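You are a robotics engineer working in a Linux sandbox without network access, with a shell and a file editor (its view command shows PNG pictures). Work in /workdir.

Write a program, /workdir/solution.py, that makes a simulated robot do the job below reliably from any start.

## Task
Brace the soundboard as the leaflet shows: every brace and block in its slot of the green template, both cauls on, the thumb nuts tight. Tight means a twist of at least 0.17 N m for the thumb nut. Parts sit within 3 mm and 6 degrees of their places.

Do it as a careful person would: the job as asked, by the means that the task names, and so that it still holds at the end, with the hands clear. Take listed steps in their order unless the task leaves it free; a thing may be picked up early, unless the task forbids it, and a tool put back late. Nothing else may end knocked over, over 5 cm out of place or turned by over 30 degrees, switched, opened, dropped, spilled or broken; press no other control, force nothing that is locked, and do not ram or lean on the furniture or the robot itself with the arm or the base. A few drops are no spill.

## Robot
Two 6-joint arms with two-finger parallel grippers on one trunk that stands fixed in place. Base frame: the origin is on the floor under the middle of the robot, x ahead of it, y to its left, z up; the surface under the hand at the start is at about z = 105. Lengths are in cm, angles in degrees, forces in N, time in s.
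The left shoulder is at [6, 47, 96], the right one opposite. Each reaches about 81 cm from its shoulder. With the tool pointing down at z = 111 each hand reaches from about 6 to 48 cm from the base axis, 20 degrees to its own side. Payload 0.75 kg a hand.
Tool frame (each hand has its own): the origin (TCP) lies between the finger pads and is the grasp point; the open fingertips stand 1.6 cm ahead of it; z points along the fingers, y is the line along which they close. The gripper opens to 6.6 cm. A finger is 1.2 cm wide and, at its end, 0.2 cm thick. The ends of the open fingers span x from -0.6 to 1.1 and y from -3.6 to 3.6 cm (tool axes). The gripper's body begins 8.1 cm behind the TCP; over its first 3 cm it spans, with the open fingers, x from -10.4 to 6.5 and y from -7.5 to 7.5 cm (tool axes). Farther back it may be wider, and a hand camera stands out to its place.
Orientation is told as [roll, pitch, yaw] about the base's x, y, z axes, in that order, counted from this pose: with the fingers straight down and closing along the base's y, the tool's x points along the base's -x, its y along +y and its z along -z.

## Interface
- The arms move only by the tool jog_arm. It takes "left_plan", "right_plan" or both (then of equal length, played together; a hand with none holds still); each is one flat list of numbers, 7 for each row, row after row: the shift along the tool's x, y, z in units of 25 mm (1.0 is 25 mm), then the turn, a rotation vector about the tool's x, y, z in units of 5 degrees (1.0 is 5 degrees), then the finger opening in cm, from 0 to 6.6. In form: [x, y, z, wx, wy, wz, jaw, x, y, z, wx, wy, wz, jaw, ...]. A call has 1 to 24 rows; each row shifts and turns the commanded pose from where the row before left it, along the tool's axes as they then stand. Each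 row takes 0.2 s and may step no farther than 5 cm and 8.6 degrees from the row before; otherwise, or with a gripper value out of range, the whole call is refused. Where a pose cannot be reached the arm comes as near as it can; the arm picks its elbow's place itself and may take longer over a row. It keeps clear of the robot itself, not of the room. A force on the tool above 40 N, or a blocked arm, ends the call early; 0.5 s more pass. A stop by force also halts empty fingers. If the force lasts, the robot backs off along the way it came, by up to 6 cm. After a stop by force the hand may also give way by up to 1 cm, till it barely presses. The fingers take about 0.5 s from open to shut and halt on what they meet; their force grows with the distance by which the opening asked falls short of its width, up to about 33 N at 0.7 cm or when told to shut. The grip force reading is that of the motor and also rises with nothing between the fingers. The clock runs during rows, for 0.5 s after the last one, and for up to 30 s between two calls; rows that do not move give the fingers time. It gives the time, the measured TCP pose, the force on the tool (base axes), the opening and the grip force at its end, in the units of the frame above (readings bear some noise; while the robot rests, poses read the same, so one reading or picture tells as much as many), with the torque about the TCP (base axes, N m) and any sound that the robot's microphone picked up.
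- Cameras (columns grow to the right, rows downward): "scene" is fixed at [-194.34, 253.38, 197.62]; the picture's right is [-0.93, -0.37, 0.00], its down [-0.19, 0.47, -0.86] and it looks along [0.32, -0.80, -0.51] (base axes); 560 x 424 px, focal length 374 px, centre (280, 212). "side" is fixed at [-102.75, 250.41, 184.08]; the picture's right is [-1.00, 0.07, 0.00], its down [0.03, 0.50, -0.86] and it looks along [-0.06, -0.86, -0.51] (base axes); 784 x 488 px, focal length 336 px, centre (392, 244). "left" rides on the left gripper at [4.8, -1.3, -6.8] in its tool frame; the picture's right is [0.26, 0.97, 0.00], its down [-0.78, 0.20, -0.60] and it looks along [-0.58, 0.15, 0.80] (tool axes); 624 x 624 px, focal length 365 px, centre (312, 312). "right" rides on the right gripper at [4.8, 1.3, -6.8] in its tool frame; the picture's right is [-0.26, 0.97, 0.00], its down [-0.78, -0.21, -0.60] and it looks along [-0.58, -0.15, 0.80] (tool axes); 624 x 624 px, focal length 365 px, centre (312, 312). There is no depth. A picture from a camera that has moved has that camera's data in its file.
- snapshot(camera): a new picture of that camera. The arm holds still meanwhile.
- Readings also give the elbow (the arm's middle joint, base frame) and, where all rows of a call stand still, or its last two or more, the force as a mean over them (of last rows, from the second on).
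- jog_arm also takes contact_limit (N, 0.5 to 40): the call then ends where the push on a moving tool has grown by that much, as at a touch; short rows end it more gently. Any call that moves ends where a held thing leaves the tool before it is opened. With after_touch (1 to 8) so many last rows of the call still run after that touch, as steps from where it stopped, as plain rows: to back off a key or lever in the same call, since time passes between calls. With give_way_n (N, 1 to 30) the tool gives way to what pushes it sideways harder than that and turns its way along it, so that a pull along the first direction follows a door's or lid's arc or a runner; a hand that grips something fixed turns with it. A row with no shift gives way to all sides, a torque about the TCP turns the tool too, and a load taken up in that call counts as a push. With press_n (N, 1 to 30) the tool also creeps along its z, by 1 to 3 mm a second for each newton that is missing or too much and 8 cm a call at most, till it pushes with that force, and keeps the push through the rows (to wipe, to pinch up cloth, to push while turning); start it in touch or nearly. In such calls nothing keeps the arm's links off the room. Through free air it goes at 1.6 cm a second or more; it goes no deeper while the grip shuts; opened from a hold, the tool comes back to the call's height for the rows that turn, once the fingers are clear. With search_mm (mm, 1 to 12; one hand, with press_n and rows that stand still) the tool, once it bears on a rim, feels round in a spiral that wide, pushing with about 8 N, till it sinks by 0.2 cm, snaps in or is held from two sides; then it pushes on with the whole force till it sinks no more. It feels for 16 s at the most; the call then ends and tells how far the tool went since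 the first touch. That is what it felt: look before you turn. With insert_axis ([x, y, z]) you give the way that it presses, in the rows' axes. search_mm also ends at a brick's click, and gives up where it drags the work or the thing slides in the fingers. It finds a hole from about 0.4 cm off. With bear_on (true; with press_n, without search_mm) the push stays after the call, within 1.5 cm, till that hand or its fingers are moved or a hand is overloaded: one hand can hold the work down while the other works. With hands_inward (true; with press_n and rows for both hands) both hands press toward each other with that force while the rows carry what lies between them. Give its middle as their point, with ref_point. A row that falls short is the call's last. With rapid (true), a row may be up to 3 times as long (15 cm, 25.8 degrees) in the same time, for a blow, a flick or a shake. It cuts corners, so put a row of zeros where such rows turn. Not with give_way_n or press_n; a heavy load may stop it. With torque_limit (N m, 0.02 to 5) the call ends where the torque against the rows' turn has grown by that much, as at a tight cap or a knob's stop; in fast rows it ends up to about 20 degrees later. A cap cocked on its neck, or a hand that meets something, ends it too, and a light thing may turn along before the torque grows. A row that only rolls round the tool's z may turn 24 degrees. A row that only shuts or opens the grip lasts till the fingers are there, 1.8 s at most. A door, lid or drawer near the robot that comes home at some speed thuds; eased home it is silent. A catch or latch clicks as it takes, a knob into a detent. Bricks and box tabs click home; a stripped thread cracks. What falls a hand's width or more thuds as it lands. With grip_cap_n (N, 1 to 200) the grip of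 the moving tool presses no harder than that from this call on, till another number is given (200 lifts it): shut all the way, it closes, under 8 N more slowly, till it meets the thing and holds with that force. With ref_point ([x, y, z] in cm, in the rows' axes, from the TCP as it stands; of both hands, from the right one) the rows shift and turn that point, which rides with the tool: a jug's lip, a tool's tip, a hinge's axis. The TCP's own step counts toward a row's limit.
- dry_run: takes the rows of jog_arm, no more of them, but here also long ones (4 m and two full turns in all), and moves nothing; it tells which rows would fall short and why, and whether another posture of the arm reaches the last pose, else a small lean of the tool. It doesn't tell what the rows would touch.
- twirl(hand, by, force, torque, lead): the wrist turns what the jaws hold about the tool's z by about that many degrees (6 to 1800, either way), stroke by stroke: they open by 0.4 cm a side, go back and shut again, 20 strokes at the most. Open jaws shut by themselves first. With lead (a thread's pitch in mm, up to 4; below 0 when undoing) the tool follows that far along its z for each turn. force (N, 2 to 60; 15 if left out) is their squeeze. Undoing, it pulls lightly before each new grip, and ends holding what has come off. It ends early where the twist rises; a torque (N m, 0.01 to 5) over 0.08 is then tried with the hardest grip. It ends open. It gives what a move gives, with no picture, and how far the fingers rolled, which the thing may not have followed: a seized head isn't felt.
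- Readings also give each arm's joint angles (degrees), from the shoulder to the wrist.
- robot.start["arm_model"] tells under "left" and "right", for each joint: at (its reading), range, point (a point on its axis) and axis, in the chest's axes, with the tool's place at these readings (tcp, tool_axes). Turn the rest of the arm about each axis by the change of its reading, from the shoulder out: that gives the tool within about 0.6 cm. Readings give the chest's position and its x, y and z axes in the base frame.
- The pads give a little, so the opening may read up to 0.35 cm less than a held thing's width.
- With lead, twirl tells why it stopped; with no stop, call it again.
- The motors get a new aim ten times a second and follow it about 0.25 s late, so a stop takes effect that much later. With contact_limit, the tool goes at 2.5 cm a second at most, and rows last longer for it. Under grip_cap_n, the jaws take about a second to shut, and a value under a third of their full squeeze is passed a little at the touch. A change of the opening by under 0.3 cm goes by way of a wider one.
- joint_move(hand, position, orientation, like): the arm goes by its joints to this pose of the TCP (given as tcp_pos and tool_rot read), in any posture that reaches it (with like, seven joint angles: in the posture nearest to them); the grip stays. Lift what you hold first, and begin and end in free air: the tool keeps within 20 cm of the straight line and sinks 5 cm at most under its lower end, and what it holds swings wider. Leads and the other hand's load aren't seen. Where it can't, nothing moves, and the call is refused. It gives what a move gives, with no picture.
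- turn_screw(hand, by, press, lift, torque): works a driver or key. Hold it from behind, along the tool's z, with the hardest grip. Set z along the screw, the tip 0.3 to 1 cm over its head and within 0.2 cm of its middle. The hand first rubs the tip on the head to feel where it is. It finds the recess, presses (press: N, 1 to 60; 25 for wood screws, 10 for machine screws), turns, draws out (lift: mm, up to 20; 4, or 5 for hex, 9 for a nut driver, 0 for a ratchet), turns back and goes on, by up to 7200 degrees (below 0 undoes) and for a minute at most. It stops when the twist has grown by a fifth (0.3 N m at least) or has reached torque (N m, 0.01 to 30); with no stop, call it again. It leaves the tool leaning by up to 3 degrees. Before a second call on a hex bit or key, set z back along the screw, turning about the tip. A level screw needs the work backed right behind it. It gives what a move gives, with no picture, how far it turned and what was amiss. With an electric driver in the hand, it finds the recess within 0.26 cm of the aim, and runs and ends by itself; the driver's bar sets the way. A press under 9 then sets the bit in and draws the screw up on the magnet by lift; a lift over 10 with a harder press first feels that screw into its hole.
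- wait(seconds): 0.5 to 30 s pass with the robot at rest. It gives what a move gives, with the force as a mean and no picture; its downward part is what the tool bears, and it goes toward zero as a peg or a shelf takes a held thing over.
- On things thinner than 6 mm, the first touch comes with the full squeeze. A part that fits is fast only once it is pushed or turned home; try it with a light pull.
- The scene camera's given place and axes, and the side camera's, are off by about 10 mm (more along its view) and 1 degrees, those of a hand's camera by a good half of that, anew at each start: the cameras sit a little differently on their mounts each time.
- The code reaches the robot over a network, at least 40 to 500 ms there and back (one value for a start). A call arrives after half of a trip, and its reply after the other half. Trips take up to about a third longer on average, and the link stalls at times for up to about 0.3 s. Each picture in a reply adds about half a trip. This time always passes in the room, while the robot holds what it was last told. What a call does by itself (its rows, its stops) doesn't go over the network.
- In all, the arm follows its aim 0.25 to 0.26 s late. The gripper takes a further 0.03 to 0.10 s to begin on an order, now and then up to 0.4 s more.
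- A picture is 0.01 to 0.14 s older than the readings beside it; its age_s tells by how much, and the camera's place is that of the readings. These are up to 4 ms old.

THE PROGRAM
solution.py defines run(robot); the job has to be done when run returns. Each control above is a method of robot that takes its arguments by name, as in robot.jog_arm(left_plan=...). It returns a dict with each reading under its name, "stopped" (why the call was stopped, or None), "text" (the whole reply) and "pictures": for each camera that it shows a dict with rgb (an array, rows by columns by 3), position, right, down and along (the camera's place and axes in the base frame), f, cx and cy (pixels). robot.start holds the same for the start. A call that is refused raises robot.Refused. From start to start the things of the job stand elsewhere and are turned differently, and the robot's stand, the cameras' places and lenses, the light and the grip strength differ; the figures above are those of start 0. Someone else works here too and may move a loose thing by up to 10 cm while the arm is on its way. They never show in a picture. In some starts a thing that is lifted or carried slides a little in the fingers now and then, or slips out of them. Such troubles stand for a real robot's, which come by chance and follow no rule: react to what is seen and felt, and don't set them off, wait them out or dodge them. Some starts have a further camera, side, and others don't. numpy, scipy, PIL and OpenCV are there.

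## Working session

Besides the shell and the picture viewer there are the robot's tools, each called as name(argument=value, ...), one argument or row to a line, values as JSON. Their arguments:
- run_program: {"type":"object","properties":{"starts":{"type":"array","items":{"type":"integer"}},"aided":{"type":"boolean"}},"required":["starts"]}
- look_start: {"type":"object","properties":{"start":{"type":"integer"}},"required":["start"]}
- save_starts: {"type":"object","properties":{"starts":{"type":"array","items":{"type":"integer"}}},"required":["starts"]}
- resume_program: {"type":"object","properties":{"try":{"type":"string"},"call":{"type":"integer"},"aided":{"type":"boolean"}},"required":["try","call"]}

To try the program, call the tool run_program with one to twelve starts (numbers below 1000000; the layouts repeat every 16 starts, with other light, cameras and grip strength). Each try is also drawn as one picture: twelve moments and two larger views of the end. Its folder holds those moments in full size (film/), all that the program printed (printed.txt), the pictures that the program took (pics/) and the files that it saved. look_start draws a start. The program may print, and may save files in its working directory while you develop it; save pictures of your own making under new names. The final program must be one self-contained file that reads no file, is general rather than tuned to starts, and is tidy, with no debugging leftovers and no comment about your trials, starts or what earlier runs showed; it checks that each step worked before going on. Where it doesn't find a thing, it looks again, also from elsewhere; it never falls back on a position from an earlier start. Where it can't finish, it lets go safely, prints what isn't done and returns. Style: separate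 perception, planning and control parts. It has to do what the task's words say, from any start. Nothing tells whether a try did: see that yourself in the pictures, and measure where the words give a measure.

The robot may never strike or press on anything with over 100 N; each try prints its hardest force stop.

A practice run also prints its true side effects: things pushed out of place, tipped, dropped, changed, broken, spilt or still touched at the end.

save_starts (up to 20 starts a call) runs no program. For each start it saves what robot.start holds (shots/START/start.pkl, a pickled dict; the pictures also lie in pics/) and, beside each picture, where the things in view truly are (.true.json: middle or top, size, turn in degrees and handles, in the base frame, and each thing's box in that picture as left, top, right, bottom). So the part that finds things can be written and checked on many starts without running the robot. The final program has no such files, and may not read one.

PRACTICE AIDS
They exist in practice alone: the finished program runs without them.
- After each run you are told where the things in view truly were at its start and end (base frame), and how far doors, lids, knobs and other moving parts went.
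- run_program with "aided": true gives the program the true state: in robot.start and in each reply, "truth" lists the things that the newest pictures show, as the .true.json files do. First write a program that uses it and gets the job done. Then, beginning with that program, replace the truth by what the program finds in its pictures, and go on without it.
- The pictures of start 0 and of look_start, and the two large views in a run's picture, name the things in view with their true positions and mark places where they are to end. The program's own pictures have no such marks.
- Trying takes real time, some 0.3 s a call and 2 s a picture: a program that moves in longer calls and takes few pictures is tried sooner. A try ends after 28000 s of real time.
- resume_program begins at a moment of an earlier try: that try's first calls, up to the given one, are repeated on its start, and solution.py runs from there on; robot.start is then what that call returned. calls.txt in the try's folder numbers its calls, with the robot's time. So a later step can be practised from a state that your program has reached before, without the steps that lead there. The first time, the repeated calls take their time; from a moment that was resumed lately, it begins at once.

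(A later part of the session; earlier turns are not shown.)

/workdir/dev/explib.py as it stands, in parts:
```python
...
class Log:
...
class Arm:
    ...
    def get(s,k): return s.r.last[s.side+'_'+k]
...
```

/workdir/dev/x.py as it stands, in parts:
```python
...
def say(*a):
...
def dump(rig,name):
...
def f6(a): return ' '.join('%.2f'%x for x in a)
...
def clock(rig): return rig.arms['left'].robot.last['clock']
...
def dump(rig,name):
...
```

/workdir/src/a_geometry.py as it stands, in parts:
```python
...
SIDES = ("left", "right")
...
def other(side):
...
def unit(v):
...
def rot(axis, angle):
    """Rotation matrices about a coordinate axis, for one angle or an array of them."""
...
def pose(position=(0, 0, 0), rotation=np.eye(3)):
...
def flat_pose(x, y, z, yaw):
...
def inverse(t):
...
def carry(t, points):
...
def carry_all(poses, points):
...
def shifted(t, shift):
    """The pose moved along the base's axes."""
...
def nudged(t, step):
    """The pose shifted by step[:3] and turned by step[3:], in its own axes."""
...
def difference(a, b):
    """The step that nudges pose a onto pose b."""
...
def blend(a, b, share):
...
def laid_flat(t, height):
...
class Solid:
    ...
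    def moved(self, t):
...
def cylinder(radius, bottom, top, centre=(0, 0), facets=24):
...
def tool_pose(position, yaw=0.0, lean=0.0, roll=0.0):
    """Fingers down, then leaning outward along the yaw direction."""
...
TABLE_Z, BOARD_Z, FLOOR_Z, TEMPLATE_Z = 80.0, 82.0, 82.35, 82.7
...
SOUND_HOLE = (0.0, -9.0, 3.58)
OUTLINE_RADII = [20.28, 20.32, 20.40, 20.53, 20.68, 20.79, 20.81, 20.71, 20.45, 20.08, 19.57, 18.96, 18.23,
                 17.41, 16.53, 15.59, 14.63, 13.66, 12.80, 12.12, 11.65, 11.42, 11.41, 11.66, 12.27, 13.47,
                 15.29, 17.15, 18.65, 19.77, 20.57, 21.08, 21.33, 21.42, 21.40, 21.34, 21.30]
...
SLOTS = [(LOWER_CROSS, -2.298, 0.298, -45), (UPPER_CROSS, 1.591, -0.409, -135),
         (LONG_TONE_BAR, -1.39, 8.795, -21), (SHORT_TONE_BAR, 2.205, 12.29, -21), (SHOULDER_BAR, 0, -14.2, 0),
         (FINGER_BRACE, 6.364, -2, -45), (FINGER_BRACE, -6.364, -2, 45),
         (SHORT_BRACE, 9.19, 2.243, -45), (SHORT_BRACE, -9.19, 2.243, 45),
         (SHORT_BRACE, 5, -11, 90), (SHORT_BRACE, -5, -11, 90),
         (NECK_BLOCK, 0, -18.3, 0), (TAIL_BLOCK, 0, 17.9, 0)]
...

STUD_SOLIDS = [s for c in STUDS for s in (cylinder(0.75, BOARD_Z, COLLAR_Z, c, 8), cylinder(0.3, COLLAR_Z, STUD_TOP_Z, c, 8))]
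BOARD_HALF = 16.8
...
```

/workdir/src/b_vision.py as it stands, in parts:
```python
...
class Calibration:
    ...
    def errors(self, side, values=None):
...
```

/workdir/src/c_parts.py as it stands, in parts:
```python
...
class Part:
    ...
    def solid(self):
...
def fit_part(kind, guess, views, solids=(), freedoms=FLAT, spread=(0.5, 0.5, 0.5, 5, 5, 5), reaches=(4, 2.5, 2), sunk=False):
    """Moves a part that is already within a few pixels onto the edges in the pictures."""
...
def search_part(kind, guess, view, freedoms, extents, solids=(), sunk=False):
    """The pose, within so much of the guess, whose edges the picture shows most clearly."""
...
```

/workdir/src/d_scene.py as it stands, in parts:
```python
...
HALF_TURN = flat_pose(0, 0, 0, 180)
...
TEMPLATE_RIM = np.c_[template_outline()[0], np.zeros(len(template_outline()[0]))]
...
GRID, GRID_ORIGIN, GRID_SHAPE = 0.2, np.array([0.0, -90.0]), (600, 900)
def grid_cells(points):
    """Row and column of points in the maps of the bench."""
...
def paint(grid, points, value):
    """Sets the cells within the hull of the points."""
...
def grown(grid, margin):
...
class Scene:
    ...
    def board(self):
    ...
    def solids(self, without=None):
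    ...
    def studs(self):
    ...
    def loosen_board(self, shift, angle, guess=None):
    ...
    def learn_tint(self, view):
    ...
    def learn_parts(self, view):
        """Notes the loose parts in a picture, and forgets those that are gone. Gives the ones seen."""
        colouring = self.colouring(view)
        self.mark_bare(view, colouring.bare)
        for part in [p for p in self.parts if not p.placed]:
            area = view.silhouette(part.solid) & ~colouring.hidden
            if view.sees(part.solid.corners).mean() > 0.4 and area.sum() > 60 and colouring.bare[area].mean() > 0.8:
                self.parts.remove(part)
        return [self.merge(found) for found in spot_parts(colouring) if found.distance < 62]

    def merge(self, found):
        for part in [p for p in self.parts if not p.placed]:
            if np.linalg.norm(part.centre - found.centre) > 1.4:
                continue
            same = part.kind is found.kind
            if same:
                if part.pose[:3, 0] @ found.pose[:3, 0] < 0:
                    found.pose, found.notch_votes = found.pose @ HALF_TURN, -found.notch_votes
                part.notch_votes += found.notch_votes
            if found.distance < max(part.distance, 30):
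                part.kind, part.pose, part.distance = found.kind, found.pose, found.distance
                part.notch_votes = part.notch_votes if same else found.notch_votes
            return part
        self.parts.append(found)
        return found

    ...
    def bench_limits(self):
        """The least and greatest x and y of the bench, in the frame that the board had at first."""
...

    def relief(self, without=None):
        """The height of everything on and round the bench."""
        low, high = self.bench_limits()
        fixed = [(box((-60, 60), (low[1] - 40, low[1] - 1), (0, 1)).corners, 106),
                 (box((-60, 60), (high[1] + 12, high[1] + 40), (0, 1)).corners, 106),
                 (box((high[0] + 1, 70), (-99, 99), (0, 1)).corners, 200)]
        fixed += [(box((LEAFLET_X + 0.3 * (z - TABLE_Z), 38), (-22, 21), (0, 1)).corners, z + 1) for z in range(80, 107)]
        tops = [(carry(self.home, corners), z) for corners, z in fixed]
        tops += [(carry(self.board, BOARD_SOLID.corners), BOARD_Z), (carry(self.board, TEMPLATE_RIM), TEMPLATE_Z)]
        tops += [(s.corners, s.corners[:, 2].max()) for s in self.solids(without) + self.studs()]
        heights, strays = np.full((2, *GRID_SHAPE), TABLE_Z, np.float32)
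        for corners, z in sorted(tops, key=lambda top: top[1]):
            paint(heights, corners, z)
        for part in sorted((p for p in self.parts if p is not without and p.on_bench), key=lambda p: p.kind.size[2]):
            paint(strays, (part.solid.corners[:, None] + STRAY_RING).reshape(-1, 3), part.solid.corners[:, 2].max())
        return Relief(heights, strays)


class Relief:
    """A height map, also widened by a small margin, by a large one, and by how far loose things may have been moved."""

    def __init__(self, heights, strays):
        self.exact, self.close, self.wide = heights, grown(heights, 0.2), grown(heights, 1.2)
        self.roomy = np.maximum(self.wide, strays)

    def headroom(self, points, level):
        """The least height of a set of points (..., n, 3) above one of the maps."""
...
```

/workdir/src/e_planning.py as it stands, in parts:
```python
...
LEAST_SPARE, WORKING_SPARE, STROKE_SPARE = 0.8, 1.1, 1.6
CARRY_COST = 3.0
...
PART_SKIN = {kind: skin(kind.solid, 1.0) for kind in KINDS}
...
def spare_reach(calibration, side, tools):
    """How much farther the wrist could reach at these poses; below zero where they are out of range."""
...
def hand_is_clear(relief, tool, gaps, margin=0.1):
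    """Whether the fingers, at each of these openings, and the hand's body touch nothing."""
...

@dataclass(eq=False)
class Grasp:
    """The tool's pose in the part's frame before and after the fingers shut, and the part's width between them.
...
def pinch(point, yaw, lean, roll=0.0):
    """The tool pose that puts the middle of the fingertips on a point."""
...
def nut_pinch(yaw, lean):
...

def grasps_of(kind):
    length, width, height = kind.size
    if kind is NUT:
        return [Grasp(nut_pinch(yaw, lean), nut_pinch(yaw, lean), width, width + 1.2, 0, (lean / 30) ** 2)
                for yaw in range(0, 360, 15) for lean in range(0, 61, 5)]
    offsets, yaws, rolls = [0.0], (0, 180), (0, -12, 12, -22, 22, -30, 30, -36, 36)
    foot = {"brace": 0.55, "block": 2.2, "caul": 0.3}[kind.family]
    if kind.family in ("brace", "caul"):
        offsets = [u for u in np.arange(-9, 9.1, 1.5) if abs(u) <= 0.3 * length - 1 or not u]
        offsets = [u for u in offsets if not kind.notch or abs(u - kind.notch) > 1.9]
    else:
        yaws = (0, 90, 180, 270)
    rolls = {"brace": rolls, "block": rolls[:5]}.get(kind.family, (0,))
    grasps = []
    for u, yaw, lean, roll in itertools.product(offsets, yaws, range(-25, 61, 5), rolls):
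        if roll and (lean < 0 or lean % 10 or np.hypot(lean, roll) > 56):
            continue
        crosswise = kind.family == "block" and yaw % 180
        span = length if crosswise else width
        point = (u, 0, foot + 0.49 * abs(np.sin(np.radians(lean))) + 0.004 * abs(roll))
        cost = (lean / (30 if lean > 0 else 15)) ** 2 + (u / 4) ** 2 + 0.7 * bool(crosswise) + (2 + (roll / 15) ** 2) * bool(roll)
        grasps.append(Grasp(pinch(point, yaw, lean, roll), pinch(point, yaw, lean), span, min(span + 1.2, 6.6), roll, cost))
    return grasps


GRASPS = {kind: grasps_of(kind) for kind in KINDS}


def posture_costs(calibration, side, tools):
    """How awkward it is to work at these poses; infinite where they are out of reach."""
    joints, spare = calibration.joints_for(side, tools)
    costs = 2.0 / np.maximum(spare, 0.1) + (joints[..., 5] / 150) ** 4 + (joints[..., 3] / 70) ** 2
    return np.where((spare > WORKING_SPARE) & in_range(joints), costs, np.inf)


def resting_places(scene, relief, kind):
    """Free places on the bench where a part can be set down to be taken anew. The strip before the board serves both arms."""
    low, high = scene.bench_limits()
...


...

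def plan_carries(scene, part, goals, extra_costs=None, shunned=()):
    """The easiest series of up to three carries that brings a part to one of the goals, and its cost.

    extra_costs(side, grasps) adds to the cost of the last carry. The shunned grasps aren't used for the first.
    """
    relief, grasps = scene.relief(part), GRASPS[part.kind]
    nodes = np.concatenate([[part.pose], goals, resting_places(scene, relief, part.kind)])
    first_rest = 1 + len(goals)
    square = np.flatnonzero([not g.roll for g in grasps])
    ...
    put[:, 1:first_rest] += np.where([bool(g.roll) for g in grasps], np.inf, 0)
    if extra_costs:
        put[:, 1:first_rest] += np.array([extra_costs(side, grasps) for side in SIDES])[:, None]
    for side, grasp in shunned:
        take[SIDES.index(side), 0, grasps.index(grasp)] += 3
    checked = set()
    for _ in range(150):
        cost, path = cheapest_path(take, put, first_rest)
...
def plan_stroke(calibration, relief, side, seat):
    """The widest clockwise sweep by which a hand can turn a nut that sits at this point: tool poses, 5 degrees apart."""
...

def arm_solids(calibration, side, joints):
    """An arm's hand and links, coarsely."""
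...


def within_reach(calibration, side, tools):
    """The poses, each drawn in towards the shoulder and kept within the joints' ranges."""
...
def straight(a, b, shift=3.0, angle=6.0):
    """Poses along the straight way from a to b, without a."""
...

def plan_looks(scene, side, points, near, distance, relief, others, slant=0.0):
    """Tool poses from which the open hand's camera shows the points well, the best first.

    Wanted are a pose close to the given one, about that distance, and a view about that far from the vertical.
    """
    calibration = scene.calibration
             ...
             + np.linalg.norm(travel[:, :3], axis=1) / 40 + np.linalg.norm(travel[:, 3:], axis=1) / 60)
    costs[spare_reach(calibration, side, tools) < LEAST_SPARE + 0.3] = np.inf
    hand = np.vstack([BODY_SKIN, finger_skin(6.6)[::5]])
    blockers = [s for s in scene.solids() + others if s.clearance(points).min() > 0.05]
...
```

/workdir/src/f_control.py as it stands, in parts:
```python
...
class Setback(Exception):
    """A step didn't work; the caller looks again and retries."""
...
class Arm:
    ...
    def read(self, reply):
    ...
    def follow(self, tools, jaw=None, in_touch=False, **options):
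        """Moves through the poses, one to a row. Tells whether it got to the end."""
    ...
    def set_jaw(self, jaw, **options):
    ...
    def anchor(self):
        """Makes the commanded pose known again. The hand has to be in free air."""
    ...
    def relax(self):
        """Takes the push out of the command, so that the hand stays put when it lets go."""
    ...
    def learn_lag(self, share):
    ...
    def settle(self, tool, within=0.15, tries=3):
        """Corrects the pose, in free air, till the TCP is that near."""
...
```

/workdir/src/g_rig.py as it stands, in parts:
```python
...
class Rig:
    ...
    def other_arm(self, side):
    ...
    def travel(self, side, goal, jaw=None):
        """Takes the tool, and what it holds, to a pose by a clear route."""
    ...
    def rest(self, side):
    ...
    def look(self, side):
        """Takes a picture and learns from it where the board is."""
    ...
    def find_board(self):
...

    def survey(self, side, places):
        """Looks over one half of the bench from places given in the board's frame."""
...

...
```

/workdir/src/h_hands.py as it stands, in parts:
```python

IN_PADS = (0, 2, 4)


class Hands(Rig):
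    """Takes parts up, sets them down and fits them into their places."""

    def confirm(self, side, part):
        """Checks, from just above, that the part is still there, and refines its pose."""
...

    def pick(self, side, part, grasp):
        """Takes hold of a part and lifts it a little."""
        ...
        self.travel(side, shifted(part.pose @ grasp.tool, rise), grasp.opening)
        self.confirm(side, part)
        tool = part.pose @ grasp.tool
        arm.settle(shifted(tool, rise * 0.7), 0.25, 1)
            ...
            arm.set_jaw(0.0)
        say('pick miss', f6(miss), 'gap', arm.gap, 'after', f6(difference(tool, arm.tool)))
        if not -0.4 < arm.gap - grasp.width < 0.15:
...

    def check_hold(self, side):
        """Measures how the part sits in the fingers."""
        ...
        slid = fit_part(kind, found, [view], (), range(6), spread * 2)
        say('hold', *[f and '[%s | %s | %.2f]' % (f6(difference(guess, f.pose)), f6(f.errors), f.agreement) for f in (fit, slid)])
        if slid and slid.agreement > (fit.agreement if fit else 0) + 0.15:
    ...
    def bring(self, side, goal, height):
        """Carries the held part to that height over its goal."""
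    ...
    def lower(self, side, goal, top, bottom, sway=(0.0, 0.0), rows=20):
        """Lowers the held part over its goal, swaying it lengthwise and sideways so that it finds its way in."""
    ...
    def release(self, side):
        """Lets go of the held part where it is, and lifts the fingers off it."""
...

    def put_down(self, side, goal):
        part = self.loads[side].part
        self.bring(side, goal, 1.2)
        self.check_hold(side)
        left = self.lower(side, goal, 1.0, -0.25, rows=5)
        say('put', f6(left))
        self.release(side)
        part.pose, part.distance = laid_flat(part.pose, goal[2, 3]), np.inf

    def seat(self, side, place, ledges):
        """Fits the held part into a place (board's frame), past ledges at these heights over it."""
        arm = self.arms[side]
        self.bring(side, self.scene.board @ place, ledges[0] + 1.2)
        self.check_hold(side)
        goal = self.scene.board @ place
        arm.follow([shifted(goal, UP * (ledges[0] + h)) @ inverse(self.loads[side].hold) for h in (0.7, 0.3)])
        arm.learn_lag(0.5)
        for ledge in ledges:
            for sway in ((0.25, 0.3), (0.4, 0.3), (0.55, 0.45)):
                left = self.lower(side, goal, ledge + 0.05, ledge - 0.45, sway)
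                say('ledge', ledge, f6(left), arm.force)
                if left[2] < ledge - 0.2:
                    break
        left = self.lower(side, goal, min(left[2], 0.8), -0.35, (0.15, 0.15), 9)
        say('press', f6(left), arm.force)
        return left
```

```bash
cd /workdir; python - <<'EOF'
def sub(f,a,b,n=1):
    s=open(f).read(); assert s.count(a)>=1,(f,a); open(f,'w').write(s.replace(a,b,n))
f='/workdir/src/e_planning.py'
s=open(f).read()
a=s.index('def resting_places'); b=s.index('@dataclass\nclass Carry')
s=s[:a]+'''def places_on_bench(scene, relief, kind):
    """Free places on the bench where a part can be set down to be taken anew."""
    low, high = scene.bench_limits()
    places = np.array(list(itertools.product(np.arange(low[0] + 6, 16, 6), np.arange(low[1] + 8, high[1] - 6, 6), [TABLE_Z],
                                             range(0, 360 if kind.notch else 180, 30))))
    poses = scene.home @ pose(places[:, :3], rot(2, places[:, 3]))
    points = carry_all(poses, PART_SKIN[kind])
    free = (relief.wide[grid_cells(points)].max(axis=1) < TABLE_Z + 0.1) & (scene.bare[grid_cells(points)].mean(axis=1) > 0.8)
    return poses[free & (carry_all(inverse(scene.home), points)[..., :2] > low + 3).all(axis=(1, 2))]


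def places_on_template(scene, relief, kind):
    """Free places on the template, which both arms reach, where a part stands firmly."""
    places = np.array(list(itertools.product(np.arange(-12, 12.1, 1.5), np.arange(-18, 18.1, 1.5), [TEMPLATE_Z],
                                             range(0, 360 if kind.notch else 180, 15))))
    local = pose(places[:, :3], rot(2, places[:, 3]))
    length, width, _ = kind.size
    feet = np.array([[(x * length * along, y * (width / 2 + out), 0) for along in np.linspace(0.2, 0.45, 6) for out in (-0.15, 0.2)]
                     for x, y in itertools.product((1, -1), repeat=2)])
    green = on_green(carry_all(local[:, None], feet)).reshape(len(local), 4, 6, 2).all(axis=3)
    poses = scene.board @ local[(green.mean(axis=2) > 0.4).all(axis=1)]
    poses = poses[relief.snug[grid_cells(carry_all(poses, PART_SKIN[kind]))].max(axis=1, initial=0) < TEMPLATE_Z + 0.1]
    return poses[np.random.default_rng(0).permutation(len(poses))[:200]]


'''+s[b:]
s=s.replace('''def plan_carries(scene, part, goals, extra_costs=None, shunned=()):
    """The easiest series of up to three carries that brings a part to one of the goals, and its cost.

    extra_costs(side, grasps) adds to the cost of the last carry. The shunned grasps aren't used for the first.
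    """
    relief, grasps = scene.relief(part), GRASPS[part.kind]
    nodes = np.concatenate([[part.pose], goals, resting_places(scene, relief, part.kind)])
''','''def plan_carries(scene, part, goals, shunned=()):
    """The easiest series of up to three carries that brings a part to one of the goals, and its cost.

    The shunned grasps, pairs of side and grasp, are avoided for the first carry.
    """
    relief = scene.relief(part)
    direct = search_carries(scene, relief, part, goals, np.zeros((0, 4, 4)), shunned)
    if direct[1] < 2 * CARRY_COST + 2:
        return direct
    rests = np.concatenate([places_on_bench(scene, relief, part.kind), places_on_template(scene, relief, part.kind)])
    return min(direct, search_carries(scene, relief, part, goals, rests, shunned), key=lambda plan: plan[1])


def search_carries(scene, relief, part, goals, rests, shunned):
    grasps = GRASPS[part.kind]
    nodes = np.concatenate([[part.pose], goals, rests])
''').replace('''    if extra_costs:
        put[:, 1:first_rest] += np.array([extra_costs(side, grasps) for side in SIDES])[:, None]
''','').replace("for _ in range(150):","for _ in range(300):")
open(f,'w').write(s)
sub('/workdir/src/a_geometry.py','''STUD_SOLIDS = [''','''def on_green(points):
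    """Which points, given in the board's frame, lie over the template and not over one of its openings."""
    flat = points[..., :2]
    bearing = np.degrees(np.abs(np.arctan2(flat[..., 0], flat[..., 1])))
    green = np.linalg.norm(flat, axis=-1) < np.interp(bearing, np.linspace(0, 180, len(OUTLINE_RADII)), OUTLINE_RADII)
    green &= np.linalg.norm(flat - SOUND_HOLE[:2], axis=-1) > SOUND_HOLE[2]
    for kind, x, y, yaw in SLOTS:
        green &= (np.abs((flat - (x, y)) @ rot(2, yaw)[:2, :2]) > np.array(kind.size[:2]) / 2 + 0.08).any(axis=-1)
    return green


STUD_SOLIDS = [''')
sub('/workdir/src/d_scene.py','''self.exact, self.close, self.wide = heights, grown(heights, 0.2), grown(heights, 1.2)''','''self.close, self.snug, self.wide = (grown(heights, margin) for margin in (0.2, 0.6, 1.2))''')
sub('/workdir/src/d_scene.py','''"""A height map, also widened by a small margin, by a large one, and by how far loose things may have been moved."""''','''"""A height map, widened by three margins and also by how far loose things may have been moved."""''')
EOF
cd dev; for p in 12 0; do (python t_plan.py $p 0 1 2 3 4 5 6 7 > ../tmp/p1.txt &  python t_plan.py $p 8 9 10 11 12 13 14 15 > ../tmp/p2.txt; wait); cat ../tmp/p1.txt ../tmp/p2.txt | sed 's/ 18:none//'; done
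```

```text
0 4:lu-2/l20/r12>r 12:r>l 18:r [280, 120, 280, 140] 6s
1 0:lu6/l25 1:l>r 4:l>r 9:r>r 12:r>l 13:ru-6/l40 16:r>l 18:ru-0/l55 [280, 30, 280, 15] 20s
2 4:l>r 6:lu0/l20/r-22>r 10:l>r 12:r [280, 130, 280] 5s
3 1:l>r 4:l>r 6:l 9:r 10:ru0/l20/r30>r [280, 160, 280, 280] 5s
4 6:lu0/l50>l 10:lu0/l10/r-30>l 12:FAIL(78,-20,101) [280, 120, 280, 140] 5s
5 12:r>l [280, 120, 280] 3s
6 0:l>l 3:lu2/l30/r-30>l 9:r 12:ru0/l30/r22>l [280, 100, 280, 100] 5s
7 1:l>r 4:l>r 11:r 12:r>l [280, 80, 280, 120] 5s
8 9:ru0/l50 10:lu0/l20/r30>l 12:r>l [280, 120, 280, 140] 8s
9 10:l>l 12:r>l [280, 120, 280, 140] 5s
10 3:lu0/l0/r22>l 4:l>r 9:lu0/l10/r12>r 10:ru0/l30/r-22>r 12:r>l [280, 100, 280] 8s
11 4:l>r 12:r>l [280, 130, 280, 280] 5s
12 4:l>r 12:r 17:r [280, 130, 280] 4s
13 12:r>l [280, 120, 280, 140] 3s
14 3:lu2/l20/r12>l 4:l>r 12:r>l [280, 100, 280, 170] 5s
15 4:l>r 10:lu0/l20/r22>r 12:r [280, 130, 280, 280] 5s
0 1:l>r 4:lu0/l0/r-22>r 12:r>l 13:r 16:r>l 18:ru0/l50 [280, 50, 280, 20] 12s
1 1:FAIL(74,36,-6) 4:l>l>r 5:FAIL(64,59,-122) 6:l>ru0/l55>r 7:FAIL(58,60,64) 8:r>ru0/l50 9:FAIL(50,-47,-62) 10:FAIL(62,52,-69) 12:r>l 13:FAIL(66,-19,0) 14:r 16:FAIL(76,-42,153) 18:FAIL(79,-32,-173) [130, -5, 130, -5] 10s
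2 1:l>r 4:l>r 5:l 6:lu0/l20/r-22>r 10:l>r 12:r>l [280, 40, 280] 6s
3 1:l>r 4:l>r 5:FAIL(42,30,-161) 6:l>r 7:FAIL(40,38,-155) 9:r 10:ru0/l20/r30>r 12:r>l [280, 80, 280, 115] 7s
4 1:l>r 4:l>r 6:lu0/l50>l 9:r>r 10:lu0/l10/r-30>l 12:FAIL(78,-20,101) 13:r 16:r>l [280, 50, 280, 20] 10s
5 1:l>r 4:l>r 12:r>l 13:r [280, 50, 280] 7s
6 0:l>l 1:l>ru4/l35 3:lu2/l30/r-30>l 4:l>r 6:l>r 9:FAIL(54,-49,161) 12:ru0/l30/r22>l 13:ru-8/l45 16:r>lu0/l50 18:FAIL(77,-31,-132) [280, 20, 280, 0] 21s
7 1:l>r 4:l>r 6:l>r 9:r>r 11:r 12:r>l 16:FAIL(58,-46,100) 18:r [150, -5, 280, 15] 11s
8 1:l>r 4:l>r 9:ru0/l50 10:lu0/l20/r30>l 12:r>l 13:r [280, 50, 280, 20] 12s
9 1:l>r 4:l>r 9:r>r 10:l>l 12:r>l 13:r 16:r>l [280, 50, 280, 20] 10s
10 1:l>r 3:lu0/l0/r22>l 4:l>r 6:l>r 9:lu0/l10/r12>r 10:ru0/l20/r-30>r 12:r>l 16:ru0/l50 [280, 20, 280] 9s
11 1:l>r 4:l>r 6:l>r 10:l>r 12:r>l [280, 40, 280, 100] 6s
12 1:l>r 4:l>r 6:l>r 10:l>r 12:r>l 17:r [280, 40, 280] 5s
13 1:l>r 4:l>r 6:l 12:r>l 13:r 16:r>l [280, 50, 280, 20] 9s
14 1:l>r 3:lu2/l20/r12>l 4:l>r 6:l>r 12:r>l 16:ru0/l50 [280, 20, 280, 70] 8s
15 1:l>r 4:l>r 5:l 6:l>r 10:lu0/l20/r22>r 12:r>l [280, 40, 280, 100] 6s
```

```bash
cd /workdir; python - <<'EOF'
def sub(f,a,b,n=1):
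    s=open(f).read(); assert s.count(a)>=1,(f,a); open(f,'w').write(s.replace(a,b,n))
f='/workdir/src/e_planning.py'
s=open(f).read()
a=s.index('def grasps_of'); b=s.index('GRASPS = ')
s=s[:a]+'''def grasps_of(kind):
    length, width, height = kind.size
    if kind is NUT:
        return [Grasp(nut_pinch(yaw, lean), nut_pinch(yaw, lean), width, width + 1.2, 0, (lean / 30) ** 2)
                for yaw in range(0, 360, 15) for lean in range(0, 61, 5)]
    rolls = {"brace": (0, -12, 12, -22, 22, -30, 30, -36, 36), "block": (0, -12, 12, -22, 22), "caul": (0,)}[kind.family]
    if kind.family == "block":
        spots = [(0, foot, yaw) for foot in (2.6, 4.4) for yaw in (0, 90, 180, 270)]
        spots += [(u, 4.4, yaw) for u, yaw in ((-1.2, 0), (1.2, 180))]
    else:
        offsets = [u for u in np.arange(-9, 9.1, 1.5) if abs(u) <= 0.3 * length - 1 or not u]
        spots = [(u, 0.3 if kind is CAUL else 0.55, yaw) for u in offsets for yaw in (0, 180)
                 if not kind.notch or abs(u - kind.notch) > 1.9]
    grasps = []
    for (u, foot, yaw), lean, roll in itertools.product(spots, range(-25, 76, 5), rolls):
        if lean > 55 + 4 * foot or (roll and (lean < 0 or lean % 10 or np.hypot(lean, roll) > 56)):
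            continue
        span = length if yaw % 180 else width
        point = (u, 0, foot + 0.49 * abs(np.sin(np.radians(lean))) + 0.004 * abs(roll))
        cost = ((lean / (30 if lean > 0 else 15)) ** 2 + (u / 4) ** 2 + 0.7 * bool(yaw % 180) + 0.1 * foot
                + (2 + (roll / 15) ** 2) * bool(roll))
        grasps.append(Grasp(pinch(point, yaw, lean, roll), pinch(point, yaw, lean), span, min(span + 1.2, 6.6), roll, cost))
    return grasps


'''+s[b:]
s=s.replace('''GRASPS = {kind: grasps_of(kind) for kind in KINDS}
''','''GRASPS = {kind: grasps_of(kind) for kind in KINDS}
COLLAR_GRASPS = [Grasp(pinch((0, 0, 0.9), yaw, lean), None, 1.5, 3.2, 0, (lean / 30) ** 2)
                 for yaw in range(-90, 91, 15) for lean in range(0, 46, 5)]


def goals_at(board, number):
    """The poses in which a part is right in this place."""
    kind, place = PLACES[number]
    return [board @ place @ flat_pose(0, 0, 0, yaw) for yaw in range(0, 360, 360 if kind.notch else 15 if kind is NUT else 180)]
''')
s=s.replace('''def arm_solids(''','''def plan_handle(scene, shift):
    """The arm, the handle (a caul or a bare stud's collar; board's frame) and the grasp that best slide the board so."""
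    cauls = [p for p in scene.parts if p.placed and p.kind is CAUL]
    handles = [(PLACES[p.slot][1], p, [g for g in GRASPS[CAUL] if not g.roll]) for p in cauls]
    handles += [(flat_pose(x, y, BOARD_Z, 0), None, COLLAR_GRASPS) for x, y in STUDS if not cauls]
    options = []
    for (handle, part, grasps), side in itertools.product(handles, SIDES):
        relief, tools = scene.relief(part), scene.board @ handle @ np.array([g.tool for g in grasps])
        lever = np.cross(tools[:, :3, 3] - scene.board[:3, 3], unit(shift))[:, 2]
        costs = sum(posture_costs(scene.calibration, side, shifted(tools, share * shift)) for share in (0, 1.05))
        costs += np.abs(lever) / 2 + [g.cost for g in grasps]
        clear = (n for n in np.argsort(costs)[:40]
                 if np.isfinite(costs[n]) and hand_is_clear(relief, tools[n], (grasps[n].width + 0.8, grasps[n].opening)))
        options += [(costs[n], side, handle, grasps[n]) for n in itertools.islice(clear, 1)]
    return min(options, key=lambda option: option[0])[1:] if options else None


def arm_solids(''')
s=s.replace('''def plan_looks(scene, side, points, near, distance, relief, others, slant=0.0):
    """Tool poses from which the open hand's camera shows the points well, the best first.

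    Wanted are a pose close to the given one, about that distance, and a view about that far from the vertical.
    """''','''def plan_looks(scene, side, points, near, distance, relief, others, slant=0.0, across=None):
    """Tool poses from which the open hand's camera shows the points well, the best first.

    Wanted are a pose close to the given one, about that distance, a view about that far from the vertical,
    and, where a direction across is given, a view from well to one side along it.
    """''').replace('''    costs[spare_reach(calibration, side, tools) < LEAST_SPARE + 0.3] = np.inf
''','''    if across is not None:
        costs += 10 * np.maximum(0.55 - np.abs(unit(cameras[:, :3, 3] - middle) @ across), 0)
    costs[spare_reach(calibration, side, tools) < LEAST_SPARE + 0.3] = np.inf
''')
open(f,'w').write(s)

f='/workdir/src/d_scene.py'
sub(f,'''    def relief(self, without=None):''','''    def unexplained(self):
        """Patches of the bench that no picture has shown as bare and that no known thing covers, the largest first."""
        low, high = self.bench_limits()
        unknown = np.zeros(GRID_SHAPE, np.float32)
        paint(unknown, carry(self.home, box((low[0] + 2, high[0] - 3), (low[1] + 2, high[1] - 2), (0, 1)).corners), 1)
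        unknown = (unknown > 0) & (self.bare == 0) & (self.relief().wide < TABLE_Z + 0.1)
        unknown = cv2.morphologyEx(unknown.astype(np.uint8), cv2.MORPH_OPEN, np.ones((5, 5)))
        count, labels = cv2.connectedComponents(unknown)
        patches = sorted((np.argwhere(labels == n) for n in range(1, count)), key=len, reverse=True)
        return [np.c_[GRID_ORIGIN + GRID * cells, np.full(len(cells), TABLE_Z)] for cells in patches]

    def missing(self):
        """The kinds of which fewer are known than the job needs."""
        return [kind for kind in KINDS if sum(p.kind is kind for p in self.parts) < kind.count]

    def relief(self, without=None):''')
sub(f,'''        for part in [p for p in self.parts if not p.placed]:
            area =''','''        for part in [p for p in self.parts if p.on_bench]:
            area =''')
sub(f,'''        for part in [p for p in self.parts if not p.placed]:
            if np.linalg.norm''','''        for part in [p for p in self.parts if p.on_bench]:
            if np.linalg.norm''')

f='/workdir/src/g_rig.py'
s=open(f).read()
a=s.index('    def survey(')
s=s[:a]+'''    def use(self, side):
        """Gets the other arm out of the way."""
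        self.rest(other(side))
        return self.arms[side]

    def survey(self, turn=0.0):
        """Looks over both halves of the bench."""
        for side in SIDES[::-1]:
            s = SIGN[side]
            self.use(side)
            for x, y, z, lean in ((-17, 27, 112, -10), (-17, 39, 112, -10), (-17, 50, 112, -10), (-2, 44, 110, 0)):
                goal = self.scene.home @ tool_pose((x, s * y, z), turn, lean)
                self.travel(side, within_reach(self.calibration, side, goal), 6.6)
                view = self.look(side)
                self.scene.learn_tint(view)
                self.scene.learn_parts(view)

    def nearer_side(self, point):
        return "left" if point[1] > 0 else "right"

    def look_at(self, side, points, near, distance, slant=15.0, across=None):
        """Brings the open hand to where it sees the points, and takes a picture."""
        near = self.use(side).tool if near is None else near
        for goal in plan_looks(self.scene, side, points, near, distance, self.scene.relief(), self.other_arm(side), slant, across)[:4]:
            try:
                self.travel(side, goal, 6.6)
            except Setback:
                if self.arms[side].stopped:
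                    raise
                continue
            return self.look(side)
        raise Setback("no place to look from")

    def look_around(self, point, radius, distance, slant=15.0):
        """Notes the loose parts round a point of the bench."""
        ring = point + cylinder(radius, 0, 1, facets=8).corners[::2]
        self.scene.learn_parts(self.look_at(self.nearer_side(point), ring, None, distance, slant))

    def complete_survey(self):
        """Looks more closely at what is still unexplained, as long as parts are missing."""
        visited = []
        while self.scene.missing() and len(visited) < 8:
            patches = [p for p in self.scene.unexplained() if all(np.linalg.norm(p.mean(axis=0) - v) > 5 for v in visited)]
            if not patches:
                break
            visited.append(patches[0].mean(axis=0))
            radius = np.clip(np.linalg.norm(patches[0] - visited[-1], axis=1).max() + 2, 5, 15)
            say('closer', [k.name for k in self.scene.missing()], f6(visited[-1]), radius)
            self.look_around(visited[-1], radius, 20 + 1.5 * radius)

    def inspect(self, side, part, near, across=None):
        """Measures a loose part from close by."""
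        length = part.kind.size[0]
        points = carry(part.pose, part.kind.solid.corners * (1 + 1.5 / length, 1, 1))
        view = self.look_at(side, points, near, max(20, 1.15 * length), 15 if across is None else 35, across)
        if not (part in self.scene.learn_parts(view) if part.on_bench else self.scene.track(view, part)):
            raise Setback(f"the {part.kind.name} isn't where it was")

    def sight_board_anew(self, side):
        """Measures where the board is, after it has been moved."""
        for distance, slant in ((30, 15), (24, 35), (40, 25)):
            before = self.scene.counts[side, "board"]
            self.look_at(side, carry(self.scene.board, TEMPLATE_RIM[::20] * 0.8 + TEMPLATE_Z * UP), None, distance, slant)
            if self.scene.counts[side, "board"] > before:
                return
        raise Setback("the board isn't to be seen")
'''
open(f,'w').write(s)

sub('/workdir/src/d_scene.py','''    def merge(self, found):''','''    def track(self, view, part):
        """Refines the pose of a part that is known to a few millimetres. Tells whether the picture shows it there."""
        kind, others = part.kind, self.solids(part)
        span = min(6.0, np.degrees(0.8 / kind.size[0]))
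        freedoms = FLAT[:2] if kind is NUT else FLAT
        found = search_part(kind, part.pose, view, freedoms, (0.4, 0.4, span)[:len(freedoms)], others)
        fit = fit_part(kind, found, [view], others, freedoms, (0.15, 0.3, 0, 0, 0, span))
        say('  track', fit and (f6(difference(part.pose, fit.pose)[[0, 1, 5]]), f6(fit.errors[[0, 1, 5]]), '%.2f' % fit.agreement))
        if not fit or fit.agreement < 0.45:
            return False
        step = difference(part.pose, fit.pose)
        step[0] /= 1 + (fit.errors[0] / 0.05) ** 2
        part.pose = nudged(part.pose, step)
        return True

    def merge(self, found):''')

f='/workdir/src/h_hands.py'
s=open(f).read()
a=s.index('    def confirm('); b=s.index('    def pick(')
s=s[:a]+s[b:]
s=s.replace('''        self.confirm(side, part)
''','''        if not self.scene.track(self.look(side), part):
            raise Setback(f"the {part.kind.name} isn't where it was")
''').replace("say('pick miss', f6(miss), 'gap', arm.gap, 'after', f6(difference(tool, arm.tool)))","say('  pick miss', f6(miss[:3]), 'gap', arm.gap, 'after', f6(difference(tool, arm.tool)[:3]))")
s=s.replace("say('hold', *[f and '[%s | %s | %.2f]' % (f6(difference(guess, f.pose)), f6(f.errors), f.agreement) for f in (fit, slid)])","say('  hold', *[f and '[%s | %.2f]' % (f6(difference(guess, f.pose)), f.agreement) for f in (fit, slid)])")
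a=s.index('    def put_down(')
s=s[:a]+'''    def put_down(self, side, goal):
        """Sets the held part down on a flat surface."""
        part = self.loads[side].part
        self.bring(side, goal, 1.2)
        self.check_hold(side)
        left = self.lower(side, goal, 1.0, -0.25, rows=5)
        say('  put', f6(left))
        self.release(side)
        part.pose, part.distance = laid_flat(part.pose, goal[2, 3]), np.inf

    def hover(self, side, goal, height):
        """Brings the held part precisely to that height over its goal, from above."""
        arm, held = self.arms[side], inverse(self.loads[side].hold)
        arm.follow([shifted(goal, UP * (height + h)) @ held for h in (0.5, 0.25, 0)])
        arm.learn_lag(0.5)

    def seat(self, side, place):
        """Fits the held part into a place, given in the board's frame. Tells whether it felt it go home."""
        kind = self.loads[side].part.kind
        ledges, home = LEDGES.get(kind, (TEMPLATE_Z - FLOOR_Z,)), NUT_RUN * (kind is NUT)
        self.bring(side, self.scene.board @ place, ledges[0] + 1.2)
        self.check_hold(side)
        goal = self.scene.board @ place
        self.hover(side, goal, ledges[0] + 0.3)
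        height = ledges[0]
        for ledge in ledges:
            for n, sway in enumerate(SWAYS[kind.family]):
                if height < ledge - 0.2:
                    break
                if n:
                    self.hover(side, goal, ledge + 0.2)
                left = self.lower(side, goal, ledge + 0.05, ledge - 0.45, sway)
                height = left[2]
                say('  ledge', ledge, f6(left))
            else:
                if height > ledge - 0.2:
                    return False
        left = self.lower(side, goal, min(height, home + 0.8), home - 0.35, (0.12, 0.12), 9)
        say('  press', f6(left), self.arms[side].force)
        self.scene.loosen_board(0.04, 0.1)
        return left[2] < home + 0.2

    def slide_board(self, shift):
        """Slides the board over the bench by a caul or a stud."""
        plan = plan_handle(self.scene, shift)
        if plan is None:
            raise Setback("no handle of the board is in reach")
        side, handle, grasp = plan
        arm = self.use(side)
        self.travel(side, shifted(self.scene.board @ handle @ grasp.tool, 5 * UP), grasp.opening)
        self.look(side)
        tool = self.scene.board @ handle @ grasp.tool
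        arm.follow(straight(arm.tool, tool, 1.0))
        arm.settle(tool, 0.2, 2)
        arm.set_jaw(0.0)
        start = aim = arm.tool
        for _ in range(3 * (abs(arm.gap - grasp.width) < 0.4)):
            lack = (shift - arm.tool[:3, 3] + start[:3, 3]) * (1, 1, 0)
            say('  slide', side, f6(lack), arm.gap, arm.force)
            if np.linalg.norm(lack) < 0.5 or not arm.follow(straight(aim, shifted(aim, lack), 0.7), in_touch=True):
                break
            aim = shifted(aim, lack)
        moved = (arm.tool[:3, 3] - start[:3, 3]) * (1, 1, 0)
        arm.relax()
        arm.set_jaw(grasp.opening)
        self.scene.loosen_board(0.6, 4.0, shifted(self.scene.board, moved))
        arm.follow(straight(arm.tool, shifted(arm.tool, 5 * UP), 1.0))
        self.sight_board_anew(side)

    def screw_down(self, side, nut):
        """Turns a nut that sits on its stud, stroke by stroke, till it is tight. Tells whether it is."""
        arm, seat = self.use(side), (self.scene.board @ PLACES[nut.slot][1])[:3, 3]
        stroke = plan_stroke(self.calibration, self.scene.relief(nut), side, seat)
        if len(stroke) < 5:
            raise Setback("no room to turn the nut")
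        at, turned, height = len(stroke) // 2, 0.0, nut.pose[2, 3] - seat[2]
        self.travel(side, shifted(stroke[at], UP * (height + 2.5)), 3.8)
        self.look(side)
        stroke = shifted(stroke, (self.scene.board @ PLACES[nut.slot][1])[:3, 3] - seat)
        arm.follow([shifted(stroke[at], UP * (height + h)) for h in (1.6, 0.8, 0)])
        stops = 0
        while turned < 3000 and stops < 2:
            tools = shifted(stroke, UP * max(0.0, height - turned / 3900))
            arm.follow(list(tools[at::-3]) + [tools[0]], 3.8, rapid=True)
            arm.anchor()
            miss = difference(tools[0], arm.tool)
            arm.settle(tools[0], 0.15, 2)
            arm.set_jaw(0.0)
            if abs(arm.gap - 2.38) > 0.25:
                raise Setback("the nut isn't on its stud")
            way = [blend(tools[int(n)], tools[int(np.ceil(n))], n % 1) for n in np.linspace(0, len(tools) - 1, int(len(tools) / 1.6) + 2)[1:]]
            free = arm.follow(way, in_touch=True, torque_limit=0.15)
            at = np.linalg.norm(difference(arm.tool, tools)[:, 3:], axis=1).argmin()
            turned += 5 * at
            stops += not free
            say('  stroke', turned, f6(miss[:3]), '|', f6(carry(arm.tool, (PAD_X, 0, 1.1)) - carry(tools[at], (PAD_X, 0, 1.1))), arm.torque[2], arm.gap, live(self, nut))
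            arm.set_jaw(3.8)
        arm.follow(straight(arm.tool, shifted(arm.tool, 3 * UP), 1.0))
        nut.pose = self.scene.board @ PLACES[nut.slot][1]
        self.scene.loosen_board(0.2, 0.5)
        return stops == 2
'''
s=s.replace('''IN_PADS = (0, 2, 4)
''','''IN_PADS = (0, 2, 4)
NUT_RUN = 0.53
LEDGES = {UPPER_CROSS: (1.6, 0.8, TEMPLATE_Z - FLOOR_Z), CAUL: (STUD_TOP_Z - COLLAR_Z,), NUT: (STUD_TOP_Z - COLLAR_Z - CAUL.size[2],)}
SWAYS = {"brace": ((0.25, 0.3), (0.4, 0.3), (0.55, 0.45)), "block": ((0.25, 0.25), (0.35, 0.35), (0.5, 0.5)),
         "caul": ((0.25, 0.25), (0.4, 0.3), (0.3, 0.2), (0.55, 0.4)), "nut": ((0.15, 0.15), (0.2, 0.2), (0.3, 0.3)) * 2}
''')
open(f,'w').write(s)
EOF
cat > src/i_job.py <<'EOF'


# ======================================================================================
# The job
# ======================================================================================

class Job(Hands):
    """Works through the leaflet, looking again and retrying where a step fails."""

    def choose(self, number, shunned):
        """The loose part that is easiest to bring to a place, and the carries that do it."""
        goals = goals_at(self.scene.board, number)
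        parts = [p for p in self.scene.parts if p.kind is PLACES[number][0] and not p.placed]
        plans = [(*plan_carries(self.scene, p, goals, shunned), p) for p in parts]
        carries, _, part = min(plans, key=lambda plan: plan[1], default=(None, None, None))
        if carries is None:
            raise Setback(f"no {PLACES[number][0].name} is in reach")
        return part, carries

    def find_notch(self, side, part):
        """Turns a cross brace's frame towards its notch."""
        for _ in range(3):
            if abs(part.notch_votes) < 0.8:
                self.inspect(side, part, None, part.pose[:3, 1] if part.kind is UPPER_CROSS else None)
        say('  votes %.2f' % part.notch_votes)
        if part.notch_votes < 0:
            part.pose, part.notch_votes = part.pose @ HALF_TURN, -part.notch_votes

    def advance(self, number, shunned):
        """Makes one carry towards filling a place. Tells whether the place is now filled."""
        part, carries = self.choose(number, shunned)
        side = carries[0].side
        self.use(side)
        self.inspect(side, part, part.pose @ carries[0].grasp.tool)
        if part.kind.notch:
            self.find_notch(side, part)
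        carries, _ = plan_carries(self.scene, part, goals_at(self.scene.board, number), shunned)
        if carries is None or part.kind is not PLACES[number][0]:
            raise Setback(f"the {part.kind.name} can't be brought to its place")
        first = carries[0]
        say(' carry', part.kind.name, f6(part.centre), '>'.join(c.side[0] + gdesc(c.grasp) for c in carries), 't', clock(self))
        self.use(first.side)
        shunned.append((first.side, first.grasp))
        goal = inverse(self.scene.board) @ first.goal
        self.pick(first.side, part, first.grasp)
        if len(carries) > 1:
            self.put_down(first.side, first.goal)
            shunned.clear()
            return False
        felt = self.seat(first.side, goal)
        if not felt:
            raise Setback(f"the {part.kind.name} didn't go into its place")
        self.release(first.side)
        part.slot = number
        return self.check_seat(first.side, part, goal)

    def check_seat(self, side, part, place):
        kind = part.kind
        part.pose = shifted(self.scene.board @ place, UP * NUT_RUN * (kind is NUT))
        view = self.look_at(side, part.solid.corners, None, max(16, kind.size[0]), 30)
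        goal, others, sunk = part.pose, self.scene.solids(part) + self.scene.studs() * (kind is not NUT), part.slot < len(SLOTS)
        found = search_part(kind, goal, view, (0, 1, 2), (0.3, 0.3, 0.3), others, sunk)
        fit = fit_part(kind, found, [view], others, range(6), (0.3, 0.3, 0.3, 2, 2, 2), sunk=sunk)
        say('  seat', fit and (f6(difference(goal, fit.pose)), f6(fit.errors), '%.2f' % fit.agreement), 'TRUE', true_offset(self, part))
        return True

    def fill(self, number):
        shunned = []
        for _ in range(6):
            if self.advance(number, shunned):
                return True

    def draw_board(self):
        """Draws the board nearer, as far as it rests safely on the bench, so that the arms reach all its places."""
        self.slide_board(-self.scene.home[:3, 0] * np.clip(-self.scene.bench_limits()[0][0] - 9.0, 0, 12.0))
EOF
cat >> dev/x.py <<'EOF'
def gdesc(g):
    T=g.held; return '(u%.0f l%.0f'%(carry(T,(PAD_X,0,TIP_Z))[0],np.degrees(np.arccos(min(1,-T[2,2]))))+(' r%d'%g.roll if g.roll else '')+')'
def _things(rig): return rig.arms['left'].robot.last.get('truth') or []
def live(rig,part):
    t=[x for x in (rig.arms['left'].robot.truth+_things(rig)) if part.kind.name in x['name']]
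    t=min(t[::-1],key=lambda x:np.linalg.norm(np.array(x['centre'])-part.centre),default=None)
    return t and (t['centre'],t['yaw'],t['tilt'])
def true_offset(rig,part):
    T=rig.arms['left'].robot.truth; b=[x for x in T if 'board' in x['name']]; t=[x for x in T if part.kind.name in x['name']]
    if not t: return None
    t=min(t,key=lambda x:np.linalg.norm(np.array(x['centre'])-part.centre))
    s='foot %.1f tilt %d'%(t['foot_top_z'][0],t['tilt'])
    return s
EOF
cat > solution.py <<'EOF'
import sys; sys.path.insert(0,'/workdir/dev')
exec(open('/workdir/dev/core.py').read()); exec(open('/workdir/dev/x.py').read())
def run(robot):
    r=Log(robot); rig=Job(r); sc=rig.scene
    try:
        rig.find_board(); rig.survey(); rig.complete_survey(); say('missing',[k.name for k in sc.missing()],len(sc.parts),sc.bench_limits()); dump(rig,'survey')
        rig.draw_board(); say('board',f6(difference(sc.home,sc.board))); dump(rig,'drawn')
        for n in range(15):
            say('PLACE',n); rig.fill(n); dump(rig,'p%d'%n)
    except Setback as e:
        say('SETBACK',e); dump(rig,'fail')
EOF
cd tmp; python -c "
exec(open('/workdir/solution.py').read()); print({k.name:len(g) for k,g in GRASPS.items()})"; cd ../dev; python t_plan.py 12 4 1
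```

```text
{'lower cross brace': 732, 'upper cross brace': 854, 'shoulder bar': 854, 'long tone bar': 610, 'short tone bar': 366, 'finger brace': 122, 'short brace': 122, 'neck block': 436, 'tail block': 436, 'caul': 374, 'thumb nut': 312}
4 6:lu0/l50>l 10:lu0/l10/r-30>l 12:FAIL(78,-20,101) [280, 120, 280, 140] 6s
1 0:lu6/l25 1:l>r 4:l>r 9:r>r 12:r>l 13:ru-6/l40 16:r>l 18:ru-0/l55 [280, 30, 280, 15] 17s
```

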